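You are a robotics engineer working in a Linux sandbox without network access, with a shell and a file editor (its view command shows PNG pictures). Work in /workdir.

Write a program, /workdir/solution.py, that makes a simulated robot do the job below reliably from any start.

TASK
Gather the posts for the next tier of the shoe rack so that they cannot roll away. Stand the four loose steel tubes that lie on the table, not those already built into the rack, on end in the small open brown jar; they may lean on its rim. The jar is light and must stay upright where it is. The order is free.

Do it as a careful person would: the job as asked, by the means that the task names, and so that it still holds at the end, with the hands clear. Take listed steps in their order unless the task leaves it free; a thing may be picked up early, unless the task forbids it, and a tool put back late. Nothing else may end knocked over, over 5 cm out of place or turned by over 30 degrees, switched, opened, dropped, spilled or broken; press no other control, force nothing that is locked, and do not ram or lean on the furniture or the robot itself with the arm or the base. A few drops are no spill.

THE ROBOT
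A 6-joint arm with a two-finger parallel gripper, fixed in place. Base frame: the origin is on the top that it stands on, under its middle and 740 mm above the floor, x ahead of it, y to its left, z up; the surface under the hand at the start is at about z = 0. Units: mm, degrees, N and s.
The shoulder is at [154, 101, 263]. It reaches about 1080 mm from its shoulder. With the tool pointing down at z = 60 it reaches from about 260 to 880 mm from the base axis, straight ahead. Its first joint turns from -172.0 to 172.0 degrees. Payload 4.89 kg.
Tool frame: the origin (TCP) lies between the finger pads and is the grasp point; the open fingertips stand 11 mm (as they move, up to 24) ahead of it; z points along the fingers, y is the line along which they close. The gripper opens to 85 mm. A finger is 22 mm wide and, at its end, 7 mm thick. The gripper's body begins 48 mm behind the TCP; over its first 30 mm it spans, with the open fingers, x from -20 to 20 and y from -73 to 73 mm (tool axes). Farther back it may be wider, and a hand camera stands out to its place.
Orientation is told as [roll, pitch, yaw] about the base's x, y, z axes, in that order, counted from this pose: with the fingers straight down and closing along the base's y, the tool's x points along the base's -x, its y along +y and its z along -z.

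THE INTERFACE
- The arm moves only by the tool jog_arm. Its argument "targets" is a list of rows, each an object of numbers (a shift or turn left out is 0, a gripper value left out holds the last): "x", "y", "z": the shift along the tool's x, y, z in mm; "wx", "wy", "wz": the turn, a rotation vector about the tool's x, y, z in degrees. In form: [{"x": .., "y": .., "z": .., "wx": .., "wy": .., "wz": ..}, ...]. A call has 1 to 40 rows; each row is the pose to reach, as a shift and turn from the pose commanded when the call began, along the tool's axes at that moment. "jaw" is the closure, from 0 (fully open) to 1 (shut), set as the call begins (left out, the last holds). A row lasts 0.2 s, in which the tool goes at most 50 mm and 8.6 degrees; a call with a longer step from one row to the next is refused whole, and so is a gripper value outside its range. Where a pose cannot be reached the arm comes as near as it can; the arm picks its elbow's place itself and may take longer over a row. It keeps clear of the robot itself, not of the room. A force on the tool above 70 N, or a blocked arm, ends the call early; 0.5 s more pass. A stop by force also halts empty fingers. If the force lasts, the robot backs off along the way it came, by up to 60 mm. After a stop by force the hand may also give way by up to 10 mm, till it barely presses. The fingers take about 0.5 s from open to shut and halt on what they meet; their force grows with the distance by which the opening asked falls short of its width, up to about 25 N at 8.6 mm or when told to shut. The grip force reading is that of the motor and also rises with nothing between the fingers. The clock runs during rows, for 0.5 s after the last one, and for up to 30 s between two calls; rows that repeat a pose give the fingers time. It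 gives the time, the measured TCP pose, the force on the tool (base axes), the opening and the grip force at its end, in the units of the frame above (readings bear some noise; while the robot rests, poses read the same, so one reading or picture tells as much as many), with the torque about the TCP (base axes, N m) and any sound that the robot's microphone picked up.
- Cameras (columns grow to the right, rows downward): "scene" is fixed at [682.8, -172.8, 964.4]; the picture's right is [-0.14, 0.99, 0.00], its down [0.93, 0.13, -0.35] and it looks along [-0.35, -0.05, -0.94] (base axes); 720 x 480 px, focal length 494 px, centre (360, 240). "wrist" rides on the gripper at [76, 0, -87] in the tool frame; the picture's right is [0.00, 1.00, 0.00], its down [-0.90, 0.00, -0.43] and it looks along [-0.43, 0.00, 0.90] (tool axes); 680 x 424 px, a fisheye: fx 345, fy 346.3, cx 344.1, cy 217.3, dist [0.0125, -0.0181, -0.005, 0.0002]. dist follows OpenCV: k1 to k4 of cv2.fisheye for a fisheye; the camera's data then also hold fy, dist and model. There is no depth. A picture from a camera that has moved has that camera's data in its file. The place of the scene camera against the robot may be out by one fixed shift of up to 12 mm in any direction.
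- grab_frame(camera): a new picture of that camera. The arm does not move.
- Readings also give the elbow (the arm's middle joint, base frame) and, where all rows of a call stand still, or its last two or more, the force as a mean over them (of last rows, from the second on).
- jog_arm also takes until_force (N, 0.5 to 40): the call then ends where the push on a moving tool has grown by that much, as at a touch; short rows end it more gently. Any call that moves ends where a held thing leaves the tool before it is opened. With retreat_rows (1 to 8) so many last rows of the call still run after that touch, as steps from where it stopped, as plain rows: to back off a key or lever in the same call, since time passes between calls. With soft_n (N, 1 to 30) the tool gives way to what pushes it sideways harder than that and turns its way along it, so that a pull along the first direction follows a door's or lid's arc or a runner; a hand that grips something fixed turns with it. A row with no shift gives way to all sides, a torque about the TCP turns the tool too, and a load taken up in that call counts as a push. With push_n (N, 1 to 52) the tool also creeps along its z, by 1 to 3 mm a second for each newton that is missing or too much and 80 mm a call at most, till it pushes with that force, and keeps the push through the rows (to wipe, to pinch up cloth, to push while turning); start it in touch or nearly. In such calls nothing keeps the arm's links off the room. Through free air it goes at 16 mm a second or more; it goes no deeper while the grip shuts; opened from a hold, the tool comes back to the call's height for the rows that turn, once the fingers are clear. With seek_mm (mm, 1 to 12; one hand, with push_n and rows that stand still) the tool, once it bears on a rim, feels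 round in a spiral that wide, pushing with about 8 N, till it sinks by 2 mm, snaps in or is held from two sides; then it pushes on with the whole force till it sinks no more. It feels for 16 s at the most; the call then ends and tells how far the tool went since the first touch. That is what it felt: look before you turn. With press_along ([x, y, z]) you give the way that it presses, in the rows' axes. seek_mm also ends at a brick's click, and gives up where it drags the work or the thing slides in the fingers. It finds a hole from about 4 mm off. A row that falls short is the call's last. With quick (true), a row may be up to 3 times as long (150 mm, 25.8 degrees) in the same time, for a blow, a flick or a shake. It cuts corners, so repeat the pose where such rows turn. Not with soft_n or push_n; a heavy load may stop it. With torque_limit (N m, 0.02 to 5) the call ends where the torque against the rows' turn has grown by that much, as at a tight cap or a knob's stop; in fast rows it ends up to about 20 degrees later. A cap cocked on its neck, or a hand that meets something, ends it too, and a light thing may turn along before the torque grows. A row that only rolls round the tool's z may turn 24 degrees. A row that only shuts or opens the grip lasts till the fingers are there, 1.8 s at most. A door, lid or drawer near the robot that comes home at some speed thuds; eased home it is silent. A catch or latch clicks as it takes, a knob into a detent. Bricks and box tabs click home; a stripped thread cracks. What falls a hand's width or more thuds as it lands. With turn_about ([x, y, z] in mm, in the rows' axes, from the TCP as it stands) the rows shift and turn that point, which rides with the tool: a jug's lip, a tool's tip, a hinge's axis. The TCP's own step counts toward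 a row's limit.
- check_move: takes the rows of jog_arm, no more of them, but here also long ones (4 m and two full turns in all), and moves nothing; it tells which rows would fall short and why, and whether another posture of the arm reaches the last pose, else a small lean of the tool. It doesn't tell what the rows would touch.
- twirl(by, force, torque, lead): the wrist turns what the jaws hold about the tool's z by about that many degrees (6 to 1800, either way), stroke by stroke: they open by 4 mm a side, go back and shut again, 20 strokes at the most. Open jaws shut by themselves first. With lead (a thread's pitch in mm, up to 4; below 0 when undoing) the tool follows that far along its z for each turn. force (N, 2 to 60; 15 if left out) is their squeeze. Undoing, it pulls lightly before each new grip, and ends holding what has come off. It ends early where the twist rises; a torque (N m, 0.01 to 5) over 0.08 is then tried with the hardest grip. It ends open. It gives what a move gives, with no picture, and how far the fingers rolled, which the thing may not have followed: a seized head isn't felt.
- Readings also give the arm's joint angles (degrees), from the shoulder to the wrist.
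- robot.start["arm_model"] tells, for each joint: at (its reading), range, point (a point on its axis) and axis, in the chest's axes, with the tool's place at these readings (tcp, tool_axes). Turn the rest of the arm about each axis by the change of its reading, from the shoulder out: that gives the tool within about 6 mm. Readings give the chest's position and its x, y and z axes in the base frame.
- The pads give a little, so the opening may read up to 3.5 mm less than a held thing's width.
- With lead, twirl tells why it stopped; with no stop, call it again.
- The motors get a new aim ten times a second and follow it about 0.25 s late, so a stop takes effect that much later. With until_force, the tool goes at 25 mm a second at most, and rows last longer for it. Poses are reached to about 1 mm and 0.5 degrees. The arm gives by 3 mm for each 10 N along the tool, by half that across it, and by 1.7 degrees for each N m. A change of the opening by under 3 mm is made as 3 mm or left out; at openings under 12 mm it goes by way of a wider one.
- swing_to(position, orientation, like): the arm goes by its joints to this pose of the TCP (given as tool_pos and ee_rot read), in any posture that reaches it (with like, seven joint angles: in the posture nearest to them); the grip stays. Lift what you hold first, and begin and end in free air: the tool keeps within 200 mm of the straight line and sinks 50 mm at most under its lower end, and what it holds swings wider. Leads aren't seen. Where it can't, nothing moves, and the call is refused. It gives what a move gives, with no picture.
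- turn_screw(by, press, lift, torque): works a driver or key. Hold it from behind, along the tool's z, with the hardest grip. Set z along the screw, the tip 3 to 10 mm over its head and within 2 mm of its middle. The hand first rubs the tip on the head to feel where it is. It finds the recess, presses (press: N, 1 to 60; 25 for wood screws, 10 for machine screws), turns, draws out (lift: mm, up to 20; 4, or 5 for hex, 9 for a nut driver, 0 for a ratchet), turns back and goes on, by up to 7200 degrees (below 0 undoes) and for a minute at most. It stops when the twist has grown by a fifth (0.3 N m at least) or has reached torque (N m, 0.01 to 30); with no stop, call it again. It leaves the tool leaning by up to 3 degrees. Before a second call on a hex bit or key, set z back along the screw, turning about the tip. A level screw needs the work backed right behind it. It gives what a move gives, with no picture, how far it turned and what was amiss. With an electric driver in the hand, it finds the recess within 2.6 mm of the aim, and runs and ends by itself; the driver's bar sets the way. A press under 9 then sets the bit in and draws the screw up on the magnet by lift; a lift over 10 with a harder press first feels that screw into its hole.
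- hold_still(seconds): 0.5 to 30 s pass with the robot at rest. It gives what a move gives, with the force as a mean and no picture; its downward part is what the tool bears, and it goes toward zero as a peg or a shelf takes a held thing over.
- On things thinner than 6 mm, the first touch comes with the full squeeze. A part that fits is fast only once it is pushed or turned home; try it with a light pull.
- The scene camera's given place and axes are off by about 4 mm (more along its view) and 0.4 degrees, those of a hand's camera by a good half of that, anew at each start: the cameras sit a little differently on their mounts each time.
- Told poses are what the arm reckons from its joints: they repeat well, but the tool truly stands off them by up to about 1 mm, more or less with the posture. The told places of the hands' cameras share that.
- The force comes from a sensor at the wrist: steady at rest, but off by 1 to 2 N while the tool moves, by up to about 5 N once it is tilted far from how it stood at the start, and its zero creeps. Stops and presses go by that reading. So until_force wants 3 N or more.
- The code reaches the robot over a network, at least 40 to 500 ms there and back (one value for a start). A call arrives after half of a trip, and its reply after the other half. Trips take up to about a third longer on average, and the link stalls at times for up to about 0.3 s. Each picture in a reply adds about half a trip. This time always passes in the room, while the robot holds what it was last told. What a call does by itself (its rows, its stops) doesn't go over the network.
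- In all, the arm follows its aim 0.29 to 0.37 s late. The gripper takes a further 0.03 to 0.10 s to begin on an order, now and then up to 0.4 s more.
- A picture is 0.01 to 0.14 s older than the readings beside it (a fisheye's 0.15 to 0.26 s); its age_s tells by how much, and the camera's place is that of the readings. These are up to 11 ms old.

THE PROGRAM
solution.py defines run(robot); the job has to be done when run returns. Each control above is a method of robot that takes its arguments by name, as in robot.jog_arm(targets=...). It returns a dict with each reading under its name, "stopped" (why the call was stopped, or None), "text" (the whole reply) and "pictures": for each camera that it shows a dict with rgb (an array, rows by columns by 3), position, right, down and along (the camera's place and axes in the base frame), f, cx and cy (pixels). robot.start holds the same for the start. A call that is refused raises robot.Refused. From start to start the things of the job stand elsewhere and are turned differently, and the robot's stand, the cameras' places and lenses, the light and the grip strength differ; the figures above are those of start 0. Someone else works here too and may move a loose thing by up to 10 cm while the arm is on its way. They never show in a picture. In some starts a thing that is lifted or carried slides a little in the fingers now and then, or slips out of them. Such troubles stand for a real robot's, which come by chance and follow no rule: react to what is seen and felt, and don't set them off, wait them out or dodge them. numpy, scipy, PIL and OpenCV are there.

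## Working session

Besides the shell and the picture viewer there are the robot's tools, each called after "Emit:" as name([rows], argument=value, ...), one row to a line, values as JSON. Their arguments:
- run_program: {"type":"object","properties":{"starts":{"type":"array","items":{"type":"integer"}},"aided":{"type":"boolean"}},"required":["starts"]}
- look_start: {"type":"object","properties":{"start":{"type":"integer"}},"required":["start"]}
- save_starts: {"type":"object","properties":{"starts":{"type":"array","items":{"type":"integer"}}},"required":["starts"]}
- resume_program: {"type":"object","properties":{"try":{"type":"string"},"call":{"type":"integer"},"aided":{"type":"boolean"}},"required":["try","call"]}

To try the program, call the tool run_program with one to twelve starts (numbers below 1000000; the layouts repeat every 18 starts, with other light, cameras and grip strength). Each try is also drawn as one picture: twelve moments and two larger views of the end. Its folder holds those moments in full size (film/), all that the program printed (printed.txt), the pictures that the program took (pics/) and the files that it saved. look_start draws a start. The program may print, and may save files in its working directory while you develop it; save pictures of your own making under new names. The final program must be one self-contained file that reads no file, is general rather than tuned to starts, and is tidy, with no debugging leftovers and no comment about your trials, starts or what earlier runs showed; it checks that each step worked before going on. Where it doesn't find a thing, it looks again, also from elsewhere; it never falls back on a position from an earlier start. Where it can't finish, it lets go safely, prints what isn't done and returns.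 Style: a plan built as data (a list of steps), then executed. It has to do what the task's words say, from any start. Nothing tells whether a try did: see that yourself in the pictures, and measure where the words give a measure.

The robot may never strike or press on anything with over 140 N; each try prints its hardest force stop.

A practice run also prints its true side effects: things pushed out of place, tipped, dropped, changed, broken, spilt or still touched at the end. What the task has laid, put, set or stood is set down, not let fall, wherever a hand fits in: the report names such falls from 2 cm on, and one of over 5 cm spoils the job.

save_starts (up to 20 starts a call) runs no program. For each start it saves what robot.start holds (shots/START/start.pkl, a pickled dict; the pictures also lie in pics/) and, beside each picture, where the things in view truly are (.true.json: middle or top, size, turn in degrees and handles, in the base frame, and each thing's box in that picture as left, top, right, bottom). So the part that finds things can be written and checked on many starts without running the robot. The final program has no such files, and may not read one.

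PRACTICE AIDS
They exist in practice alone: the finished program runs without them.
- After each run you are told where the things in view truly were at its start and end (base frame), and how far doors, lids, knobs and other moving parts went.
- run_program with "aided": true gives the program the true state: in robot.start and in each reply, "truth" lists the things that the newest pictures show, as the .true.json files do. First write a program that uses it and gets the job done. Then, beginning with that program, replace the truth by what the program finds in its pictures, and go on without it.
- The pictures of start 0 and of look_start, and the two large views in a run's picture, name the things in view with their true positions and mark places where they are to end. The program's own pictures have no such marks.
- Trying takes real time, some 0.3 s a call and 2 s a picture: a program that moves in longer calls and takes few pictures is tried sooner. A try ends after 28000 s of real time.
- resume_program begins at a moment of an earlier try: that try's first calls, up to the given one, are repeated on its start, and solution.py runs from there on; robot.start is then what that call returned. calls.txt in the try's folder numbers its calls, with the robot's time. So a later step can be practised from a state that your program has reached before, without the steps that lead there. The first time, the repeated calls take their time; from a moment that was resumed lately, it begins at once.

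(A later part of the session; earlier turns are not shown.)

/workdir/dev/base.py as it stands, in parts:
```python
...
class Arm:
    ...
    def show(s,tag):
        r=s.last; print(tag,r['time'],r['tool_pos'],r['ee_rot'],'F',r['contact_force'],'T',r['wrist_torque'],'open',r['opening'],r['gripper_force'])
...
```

View /workdir/pics/a.png

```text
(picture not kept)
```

```bash
cd /workdir/dev; cat > p1.py <<'EOF'
"""Stand the four loose steel tubes on end in the small brown jar.

A tube is pinched near one end by a leaning hand, turned upright, measured in the fingers against
the jar, lowered along the freest line to the jar's floor and leant against the rim beside the others.
Lengths are in mm and angles in degrees; a pose is a pair (TCP position, tool axes as columns).
"""
from collections import namedtuple
from functools import cached_property

import cv2
import numpy as np
from scipy import ndimage
from scipy.spatial.transform import Rotation

X, Y, Z = np.eye(3)
FINGERS_DOWN = np.diag([-1.0, 1.0, -1.0])

TUBES, TUBE_LENGTH, TUBE_RADIUS = 4, 158.0, 5.0
JAR_PROFILE = [(28.0, 0.0), (30.0, 4.0), (30.0, 47.0), (25.0, 64.0), (22.7, 80.0)]  # radius, height
JAR_FLOOR, JAR_NECK, JAR_RIM = 4.0, 62.0, 80.0  # heights
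FLOOR_RADIUS, NECK_RADIUS = 25.0, 19.0  # inside

FULL_OPENING, PICK_OPENING, RELEASE_OPENING = 85.0, 28.0, 16.0
PAD_HALF_WIDTH, OPEN_TIP, SHUT_TIP = 11.0, 11.0, 24.0
TALLEST = 280.0  # whatever hides the table is reckoned with up to this height

Lying = namedtuple("Lying", "centre direction score")
Standing = namedtuple("Standing", "foot top")  # from the middle of the jar's base


class Setback(Exception):
    """A step did not have the effect that it should have."""


# ---------------------------------------------------------------- geometry

def norm(v):
    return np.linalg.norm(v, axis=-1)


def unit(v):
    return v / (norm(v)[..., None] + 1e-12)


def dot(a, b):
    return np.sum(a * b, axis=-1)


def level(v):
    return v * np.array([1.0, 1.0, 0.0])


def heading(degrees):
    angle = np.radians(degrees)
    return np.stack([np.cos(angle), np.sin(angle), np.zeros_like(angle)], axis=-1)


def turn(axis, degrees):
    """Rotation matrices about one axis."""
    angle = np.radians(np.asarray(degrees, float))[..., None, None]
    cross = np.cross(np.eye(3), axis)
    return np.eye(3) + np.sin(angle) * cross + (1 - np.cos(angle)) * (cross @ cross)


def apply(axes, vector):
    return (axes @ np.asarray(vector)[..., None])[..., 0]


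def disc(radius, step):
    """Level points on a grid within a circle about the origin."""
    ticks = np.arange(-(radius // step), radius // step + 1) * step
    points = np.stack(np.meshgrid(ticks, ticks, [0.0]), axis=-1).reshape(-1, 3)
    return points[norm(points) <= radius]


def segment_distance(points, start, end):
    along = end - start
    share = np.clip(dot(points - start, along) / dot(along, along), 0, 1)
    return norm(points - start - share[..., None] * along)


# ---------------------------------------------------------------- seeing

class Picture:
    """A picture with its camera, its tones measured against those of the pale table."""

    def __init__(self, data):
        self.data = data
        self.position = np.array(data["position"], float)
        self.axes = np.array([data["right"], data["down"], data["along"]], float)
        colour = cv2.GaussianBlur(np.asarray(data["rgb"], np.float32), (0, 0), 0.6)
        grey = colour.mean(axis=2)
        self.colour = colour / np.median(colour[grey >= np.percentile(grey, 55)], axis=0)
        self.light = self.colour.mean(axis=2)
        r, g, b = cv2.split(cv2.GaussianBlur(self.colour, (0, 0), 0.8))
        self.red = (r - g - 0.8 * np.abs(g - b)) / ((r + g + b) / 3 + 0.15)

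    def project(self, points):
        data = self.data
        x, y, z = np.moveaxis((points - self.position) @ self.axes.T, -1, 0)
        if data.get("model") == "fisheye":
            off_axis = np.hypot(x, y) + 1e-9
            angle = np.minimum(np.arctan2(off_axis, z), 1.3)
            scale = angle * np.polyval([*data["dist"][::-1], 1.0], angle * angle) / off_axis
        else:
            scale = 1 / np.maximum(z, 1e-3)
        return np.stack([data["cx"] + data["f"] * x * scale,
                         data["cy"] + data.get("fy", data["f"]) * y * scale], axis=-1)

    def sample(self, image, points, outside=0.0):
        """The image's values where these points in the room show."""
        return pixels(image, self.project(points), outside)

    def table_grid(self, height, step, reach):
        """A square of points at this height about the place that the camera looks at."""
        along = self.axes[2]
        middle = level(self.position + along * self.position[2] / max(-along[2], 0.8)) + height * Z
        ticks = np.arange(-reach, reach + 1, step)
        return middle + ticks[None, :, None] * X + ticks[:, None, None] * Y

    @cached_property
    def bare(self):
        """1 where the picture shows the bare table; lines as thin as a tube are passed over."""
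        colour = cv2.medianBlur(np.clip(self.colour * 150, 0, 255).astype(np.uint8), 21) / np.float32(150)
        light = colour.mean(axis=2)
        steps = cv2.morphologyEx(np.log(light + 0.05), cv2.MORPH_GRADIENT, np.ones((5, 5)))
        labels, _ = ndimage.label((light > 0.45) & (np.ptp(colour, axis=2) < 0.12 * light) & (steps < 0.13))
        sizes = np.bincount(labels.ravel(), minlength=2)
        return (labels == 1 + np.argmax(sizes[1:])).astype(np.float32)


def pixels(image, places, outside=0.0):
    """Interpolated values of an image at (column, row) places of any shape."""
    flat = places.reshape(-1, 2).astype(np.float32)
    padded = np.pad(flat, ((0, -len(flat) % 1024), (0, 0))).reshape(-1, 1024, 2)
    values = cv2.remap(image, padded, None, cv2.INTER_LINEAR, borderValue=outside)
    return values.ravel()[:len(flat)].reshape(places.shape[:-1])


def camera_error(pictures, pose):
    """How far the wrist camera truly sits from its told place (tool axes), judged by the open fingertips.

    The last picture is taken at the pose; the others lend the pads a pale background."""
    light = np.log(np.max([picture.light for picture in pictures], axis=0) + 0.1)
    inner, half = FULL_OPENING / 2, PAD_HALF_WIDTH
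    edges = [([half, inner + 1, OPEN_TIP], [half, inner + 5, OPEN_TIP], [0.6, 0, 0.4]),
             ([half - 3, inner, OPEN_TIP], [3 - half, inner, OPEN_TIP], [0, -0.7, 0]),
             ([-half, inner, OPEN_TIP - 4], [-half, inner, OPEN_TIP - 24], [0, -0.7, 0])]
    sides = [np.array([1, side, 1]) for side in (1, -1)]
    points = np.concatenate([np.linspace(a, b, 8) * side for a, b, _ in edges for side in sides])
    outward = np.concatenate([np.tile(out, (8, 1)) * side for _, _, out in edges for side in sides])
    position, axes = pose
    error = np.zeros(3)
    for step in (0.8, 0.15):
        ticks = np.arange(-9, 10) * step
        errors = error + np.stack(np.meshgrid(ticks, ticks, ticks), axis=-1).reshape(-1, 1, 3)
        outer, pad = (pictures[-1].sample(light, position + (points + sign * outward - errors) @ axes.T)
                      for sign in (1, -1))
        contrast = (outer - pad).mean(axis=1)
        error = errors[np.argmax(contrast), 0]
    return error if contrast.max() > 0.4 else np.zeros(3)


def jar_outline(picture, base):
    """Points on the jar that form its outline in this picture, and the outline's normals there."""
    points = np.concatenate([base + radius * heading(np.arange(0, 360, 6.0)) + height * Z
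                             for radius, height in JAR_PROFILE])
    places = picture.project(points)
    ring = cv2.convexHull(places.astype(np.float32), returnPoints=False)[:, 0]
    ring = np.append(ring, ring[0])
    run = np.append(0, np.cumsum(norm(np.diff(places[ring], axis=0))))
    even = np.linspace(0, run[-1], 72, endpoint=False)
    outline = np.stack([np.interp(even, run, points[ring, i]) for i in range(3)], axis=-1)
    places = picture.project(outline)
    normals = unit(np.roll(places, -1, axis=0) - np.roll(places, 1, axis=0))[:, ::-1] * [1, -1]
    return outline, normals * np.sign(dot(normals, places - places.mean(axis=0)).sum())


def fit_jar(pictures, base, radius):
    """The middle of the upright jar's base near a guess, and the share of its outline that shows."""
    for reach, step, depth in ((radius, 2.0, 2.0), (3.0, 0.3, 1.2)):
        shifts = disc(reach, step)
        contrasts = []
        for picture in pictures:
            outline, normals = jar_outline(picture, base)
            places = picture.project(outline + shifts[:, None])
            tone = picture.light - 2 * np.clip(picture.red, 0, 0.2)
            contrasts.append(pixels(tone, places + depth * normals, np.nan)
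                             - pixels(tone, places - depth * normals, np.nan))
        contrasts = np.nan_to_num(np.concatenate(contrasts, axis=1))
        best = np.argmax(np.minimum(contrasts, 0.6).mean(axis=1))
        base = base + shifts[best]
    return base, np.mean(contrasts[best] > 0.12)


def find_jar(picture):
    """The middle of the jar's base, or None if the picture shows no upright brown jar."""
    grid = picture.table_grid(45.0, 3.0, 750)
    brown = (picture.red > 0.06) & (picture.red < 0.3) & (picture.light < 0.55)
    share = ndimage.uniform_filter(picture.sample(brown.astype(np.float32), grid), 19)
    peaks = np.argwhere((share > 0.25) & (share == ndimage.maximum_filter(share, 25)))
    found = []
    for row, column in sorted(peaks, key=lambda peak: -share[tuple(peak)])[:6]:
        base, shown = fit_jar([picture], level(grid[row, column]), 24.0)
        outline, _ = jar_outline(picture, base)
        body = picture.sample(picture.red, 0.85 * outline + 0.15 * outline.mean(axis=0))
        if shown > 0.62 and 0.045 < np.median(body) < 0.25:
            found.append((shown, base))
    return max(found, key=lambda entry: entry[0])[1] if found else None


def glint(image, step):
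    """0 to 1: how far each pixel lies on a level bright line between two darker ones, a tube's width apart."""
    smooth = cv2.GaussianBlur(image, (0, 0), sigmaX=3.5 / step, sigmaY=1.0 / step)
    near, far = round(4 / step), round(6 / step)
    flanks = [np.minimum(np.roll(smooth, side * near, axis=0), np.roll(smooth, side * far, axis=0))
              for side in (1, -1)]
    return np.nan_to_num(smooth - np.maximum(*flanks))


def fit_lying(picture, centre, direction):
    """The lying tube near a guess, or None if the picture shows none of the right length there."""
    step = 0.5
    along, across = np.arange(-125, 125.1, step), np.arange(-24, 24.1, step)
    inside = np.abs(along) < TUBE_LENGTH / 2 - 12
    centre = level(centre)
    for width in (12.0, 4.0, 2.0):
        side = np.cross(Z, direction)
        points = centre + 1.6 * TUBE_RADIUS * Z + along[:, None] * direction + across[:, None, None] * side
        patch = picture.sample(picture.light, points, np.nan)
        ridge = glint(patch, step)
        offsets, slopes = np.meshgrid(np.arange(-width, width + 0.1, step), np.linspace(-1, 1, 17) * width / 130)
        rows = (offsets.reshape(-1, 1) + slopes.reshape(-1, 1) * along[inside] - across[0]) / step
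        lines = ridge[np.rint(rows).astype(int), np.flatnonzero(inside)]
        best = np.argmax(np.sqrt(np.maximum(lines, 0)).mean(axis=1))
        centre = centre + offsets.ravel()[best] * side
        direction = unit(direction + slopes.ravel()[best] * side)
    crest = ridge[np.abs(across) <= 2].max(axis=0)
    strength = np.median(crest[inside])
    lit = ndimage.binary_closing(crest > 0.4 * strength, np.ones(round(14 / step)))
    runs, _ = ndimage.label(lit)
    run = along[runs == runs[len(along) // 2]]
    if strength < 0.05 or not lit[len(along) // 2] or abs(np.ptp(run) - TUBE_LENGTH) > 12:
        return None
    beside = patch[np.abs(np.abs(across) - 18) < 3][:, inside]
    table = np.mean((beside > 0.45) & (beside < 1.4))
    return Lying(centre + run.mean() * direction + TUBE_RADIUS * Z, direction, table)


def find_lying(picture):
    """The tubes that lie at table height in this picture."""
    step = 2.0
    grid = picture.table_grid(1.6 * TUBE_RADIUS, step, int(np.clip(0.7 * picture.position[2] + 100, 300, 600)))
    flat = picture.sample(picture.light, grid, np.nan)
    size, middle = flat.shape[::-1], (flat.shape[0] - 1) / 2
    length, beyond = round(TUBE_LENGTH / step), round(16 / step)
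    kernel = np.r_[np.full(beyond, -0.3 / beyond), np.full(length, 1 / length), np.full(beyond, -0.3 / beyond)]
    guesses = []
    for angle in range(0, 180, 3):
        spin = cv2.getRotationMatrix2D((middle, middle), angle, 1.0)
        turned = cv2.warpAffine(flat, spin, size, borderValue=np.nan)
        score = cv2.filter2D(np.clip(glint(turned, step) / 0.08, 0, 1), -1, kernel[None])
        for row, column in np.argwhere((score > 0.55) & (score == cv2.dilate(score, np.ones((7, 41))))):
            offset = turn(Z, angle) @ [column - middle, row - middle, 0] * step
            guesses.append((score[row, column], grid.mean(axis=(0, 1)) + offset, heading(float(angle))))
    tried, tubes = [], []
    for score, centre, direction in sorted(guesses, key=lambda guess: -guess[0]):
        guess = Lying(centre, direction, score)
        if len(tried) < 30 and not any(same_tube(guess, other) for other in tried + tubes):
            tried.append(guess)
            tube = fit_lying(picture, centre, direction)
            if tube and not any(same_tube(tube, other) for other in tubes):
                tubes.append(tube)
    return tubes


def same_tube(a, b, across=8.0):
    gap = level(a.centre - b.centre)
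    return abs(a.direction @ b.direction) > 0.98 and norm(gap) < 25 and norm(np.cross(gap, a.direction)) < across
EOF
cat > t1.py <<'EOF'
import sys,json,pickle,time; sys.path.insert(0,'/workdir/dev'); from p1 import *
np.set_printoptions(precision=1,suppress=True,legacy='1.25')
for s in map(int,sys.argv[1:]):
    d=pickle.load(open(f'/workdir/shots/{s}/start.pkl','rb'))
    T=sum([json.load(open(f'/workdir/shots/{s}/pics/000_{c}.true.json'))['things'] for c in ('scene','wrist')],[])
    J=np.array([t for t in T if 'jar' in t['name']][0]['centre']); C=np.array([t['centre'] for t in T if 'loose' in t['name']])
    R=Rotation.from_euler('xyz',d['ee_rot'],degrees=True).as_matrix()@FINGERS_DOWN
    line=f'{s}'
    for c in ('scene','wrist'):
        t0=time.time(); p=Picture(d['pictures'][c])
        if c=='wrist':
            e=camera_error([p],(np.array(d['tool_pos']),R)); p.position+=R@e; line+=f' cam{e}'
        j=find_jar(p); L=find_lying(p)
        er=[(round(norm(C-t.centre).min()),round(t.score,1)) if norm(C-t.centre).min()<25 else ('FALSE',t.centre.round(),round(t.score,1)) for t in L]
        line+=f" | {c[0]} jar {None if j is None else (j-J)[:2]} {[x if x[0]=='FALSE' or x[1]<.9 else x[0] for x in er]} {time.time()-t0:.1f}s"
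    print(line)
EOF
python3 t1.py $(seq 0 17)
```

```text
0 | s jar [10.3 -0.6] [13, 12, 11, 10, ('FALSE', array([ 78., 264.,   5.]), 0.5), ('FALSE', array([259., 298.,   5.]), 0.0), ('FALSE', array([541.,  29.,   5.]), 0.6)] 2.6s cam[ 8.1 -3.  -7.6] | w jar [ -9. -12.] [('FALSE', array([802., 153.,   5.]), 0.5), 6, 9, 6, 11, ('FALSE', array([498.,   9.,   5.]), 0.8)] 0.7s
1 | s jar [ -2.7 -17.3] [16, 17, 16, 16] 1.5s cam[-0.3  1.6 -1.2] | w jar [-1.   0.5] [2, 2, 2, ('FALSE', array([349., 341.,   5.]), 0.6), ('FALSE', array([465., 607.,   5.]), 1.0)] 1.0s
2 | s jar [-2.5  0.5] [3, 3, 3, 2, ('FALSE', array([527.,  33.,   5.]), 0.9), ('FALSE', array([236., 272.,   5.]), 0.0)] 1.6s cam[ 1.2 -1.6  4.1] | w jar [-2.3  1.3] [4, (4, 0.5), 7] 0.8s
3 | s jar [ 1.6 -4.6] [9, 8, 8, 7, ('FALSE', array([517.,  12.,   5.]), 0.6), ('FALSE', array([629., 197.,   5.]), 0.5), ('FALSE', array([495.,  -8.,   5.]), 0.8)] 1.7s cam[0.1 0.1 1.2] | w jar [-2.7 -0.1] [5] 0.7s
4 | s jar [-1.7 -1.1] [1, 1, ('FALSE', array([518.,  20.,   5.]), 0.6), 3, 2, ('FALSE', array([-66., 329.,   5.]), 0.7), ('FALSE', array([254., 290.,   5.]), 0.0), ('FALSE', array([496.,  -1.,   5.]), 0.8), ('FALSE', array([629., 203.,   5.]), 0.6)] 2.6s cam[ 0.2 -0.1  2.7] | w jar [-2.9 -1. ] [6, 3, 3, 6, ('FALSE', array([481., -11.,   5.]), 0.5)] 1.0s
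5 | s jar [-0.  -7.8] [9, 10, 8, 7, ('FALSE', array([482.,  53.,   5.]), 0.5)] 1.9s cam[ 8.  -2.  -8.6] | w jar [-6.  -3.6] [8, 6, 5, 3] 0.9s
6 | s jar [-1.2 -2.6] [4, 1, 3, 1, ('FALSE', array([ 547., -377.,    5.]), 0.5)] 1.4s cam[-2.7  2.1 -2.3] | w jar None [('FALSE', array([ 263., -395.,    5.]), 0.3), ('FALSE', array([121., -17.,   5.]), 0.0)] 0.6s
7 | s jar [ 3.5 -1.3] [6, 7, 5, 4, ('FALSE', array([802., 144.,   5.]), 0.8), ('FALSE', array([648., 172.,   5.]), 0.5), ('FALSE', array([ 907., -176.,    5.]), 1.0)] 1.1s cam[-0.4  0.3 -0.6] | w jar [0.8 3.7] [1, ('FALSE', array([505.,  13.,   5.]), 0.5), 2, 2, ('FALSE', array([486., 425.,   5.]), 0.8)] 0.7s
8 | s jar [ 5.3 -0.1] [5, 5, 4, 5] 2.0s cam[ 1.5 -2.4 -6.9] | w jar [ 1.2 -0.9] [2, 0, 1, 1, ('FALSE', array([479.,  52.,   5.]), 0.9), ('FALSE', array([760., 180.,   5.]), 0.5)] 0.9s
9 | s jar [-0.9 -4. ] [5, 5, 5, 5, ('FALSE', array([-158.,  381.,    5.]), 0.0)] 2.4s cam[-1.1  1.3  5.6] | w jar [-2.  -2.6] [3, 4, 4, ('FALSE', array([121., 650.,   5.]), 0.5)] 0.7s
10 | s jar [4.7 2.3] [10, 5, 5, 5, ('FALSE', array([86., 19.,  5.]), 0.0), ('FALSE', array([ 49., 262.,   5.]), 0.4), ('FALSE', array([532.,  36.,   5.]), 0.6), ('FALSE', array([123., 226.,   5.]), 0.6)] 1.7s cam[ 4.7  2.4 -1.3] | w jar None [3, 2, 4, 2, ('FALSE', array([811., 158.,   5.]), 0.7), ('FALSE', array([484.,  -7.,   5.]), 0.7)] 1.1s
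11 | s jar [11.9 -2.2] [13, 13, 13] 1.5s cam[0. 0. 0.] | w jar [-0.6 -2.3] [3, 4, 4, ('FALSE', array([638., 387.,   5.]), 0.3)] 0.9s
12 | s jar [ 7.5 -8. ] [10, ('FALSE', array([785., 117.,   5.]), 1.0), 9, 8, 8, ('FALSE', array([513.,   7.,   5.]), 0.5), ('FALSE', array([-88., 322.,   5.]), 0.4), ('FALSE', array([-121., -462.,    5.]), 0.5)] 2.6s cam[0.7 0.3 1.8] | w jar None [3, 5, 3, 2, ('FALSE', array([ 762., -211.,    5.]), 0.3)] 0.8s
13 | s jar [  6.9 -10.5] [12, 12, 11, 11, ('FALSE', array([524.,  15.,   5.]), 0.5), ('FALSE', array([165., 134.,   5.]), 0.7), ('FALSE', array([-73., 282.,   5.]), 0.5), ('FALSE', array([ 81., 283.,   5.]), 0.5)] 1.9s cam[-3.7  1.9  8.2] | w jar None [4, 5, 6, 2] 0.9s
14 | s jar [-7.5 -4.4] [11, 10, 10, 11, ('FALSE', array([109., 656.,   5.]), 0.5), ('FALSE', array([-321.,  646.,    5.]), 0.6), ('FALSE', array([136., 628.,   5.]), 0.7), ('FALSE', array([-77., 766.,   5.]), 0.5)] 1.5s cam[-1.1  0.  -2.1] | w jar [-0.5 -0.5] [4, 2, ('FALSE', array([-120.,  157.,    5.]), 0.5)] 0.7s
15 | s jar [-20.3 -10. ] [21, 21, 22, 22, ('FALSE', array([507.,  22.,   5.]), 0.6), ('FALSE', array([247., 325.,   5.]), 0.0)] 1.7s cam[ 0.5  0.  -2.3] | w jar [-1.2  1.2] [4, 3, 6, ('FALSE', array([499.,   8.,   5.]), 1.0), ('FALSE', array([265., 230.,   5.]), 0.6)] 1.1s
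16 | s jar [-9.   5.7] [10, 8, 8, 9] 1.6s cam[-1.8 -2.8 -7.8] | w jar [-2.5 -9.9] [5, 4, 6, 5, ('FALSE', array([474.,  47.,   5.]), 0.5), ('FALSE', array([453.,  28.,   5.]), 0.5)] 0.8s
17 | s jar [-15.2   7.2] [21, 20, ('FALSE', array([125., 160.,   5.]), 0.8), 20, ('FALSE', array([468.,  69.,   5.]), 0.5), 21, ('FALSE', array([609., 201.,   5.]), 1.0), ('FALSE', array([-255., -135.,    5.]), 0.6), ('FALSE', array([-70.,  88.,   5.]), 1.0), ('FALSE', array([149., 274.,   5.]), 0.5)] 1.5s cam[1.5 1.9 1.6] | w jar None [2, 5, 8, 5, ('FALSE', array([448.,  19.,   5.]), 0.8)] 0.8s
```

Emit:
save_starts(starts=[18,19,20,21,22,23,24,25,26,27,28,29,30,31,32,33,34,35,36,37])

```text
shots/18: start.pkl, pics/000_scene.true.json, pics/000_wrist.true.json
shots/19: start.pkl, pics/000_scene.true.json, pics/000_wrist.true.json
shots/20: start.pkl, pics/000_scene.true.json, pics/000_wrist.true.json
shots/21: start.pkl, pics/000_scene.true.json, pics/000_wrist.true.json
shots/22: start.pkl, pics/000_scene.true.json, pics/000_wrist.true.json
shots/23: start.pkl, pics/000_scene.true.json, pics/000_wrist.true.json
shots/24: start.pkl, pics/000_scene.true.json, pics/000_wrist.true.json
shots/25: start.pkl, pics/000_scene.true.json, pics/000_wrist.true.json
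shots/26: start.pkl, pics/000_scene.true.json, pics/000_wrist.true.json
shots/27: start.pkl, pics/000_scene.true.json, pics/000_wrist.true.json
shots/28: start.pkl, pics/000_scene.true.json, pics/000_wrist.true.json
shots/29: start.pkl, pics/000_scene.true.json, pics/000_wrist.true.json
shots/30: start.pkl, pics/000_scene.true.json, pics/000_wrist.true.json
shots/31: start.pkl, pics/000_scene.true.json, pics/000_wrist.true.json
shots/32: start.pkl, pics/000_scene.true.json, pics/000_wrist.true.json
shots/33: start.pkl, pics/000_scene.true.json, pics/000_wrist.true.json
shots/34: start.pkl, pics/000_scene.true.json, pics/000_wrist.true.json
shots/35: start.pkl, pics/000_scene.true.json, pics/000_wrist.true.json
shots/36: start.pkl, pics/000_scene.true.json, pics/000_wrist.true.json
shots/37: start.pkl, pics/000_scene.true.json, pics/000_wrist.true.json
```

```bash
cd /workdir/dev; cat > t2.py <<'EOF'
import sys,json,pickle,time; sys.path.insert(0,'/workdir/dev'); from p1 import *
out=[]
for s in (2,3,9):
    d=pickle.load(open(f'/workdir/shots/{s}/start.pkl','rb'))
    R=Rotation.from_euler('xyz',d['ee_rot'],degrees=True).as_matrix()@FINGERS_DOWN; p=Picture(d['pictures']['wrist']); row=[]
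    for side,x0 in ((-1,130),(1,430)):
        S=5;y0=255
        im=cv2.resize(d['pictures']['wrist']['rgb'][y0:y0+130,x0:x0+130,::-1],None,fx=S,fy=S,interpolation=cv2.INTER_CUBIC); im=(255*(im/255.)**0.5).astype('u1')
        c=[(11,49.5,11),(11,42.5,11),(-11,42.5,11),(-11,42.5,-27),(11,42.5,-27),(11,42.5,11)]
        P=np.concatenate([np.linspace(a,b,20) for a,b in zip(c,c[1:])])*[1,side,1]
        for u,v in (p.project(d['tool_pos']+P@R.T)-[x0,y0]+.5)*S-.5: cv2.circle(im,(int(u),int(v)),1,(0,255,0))
        row.append(im)
    out.append(np.hstack(row))
cv2.imwrite('/workdir/pics/a.png',cv2.resize(np.vstack(out),None,fx=.7,fy=.7,interpolation=cv2.INTER_AREA))
EOF
python3 t2.py
```

```text
(no output)
```

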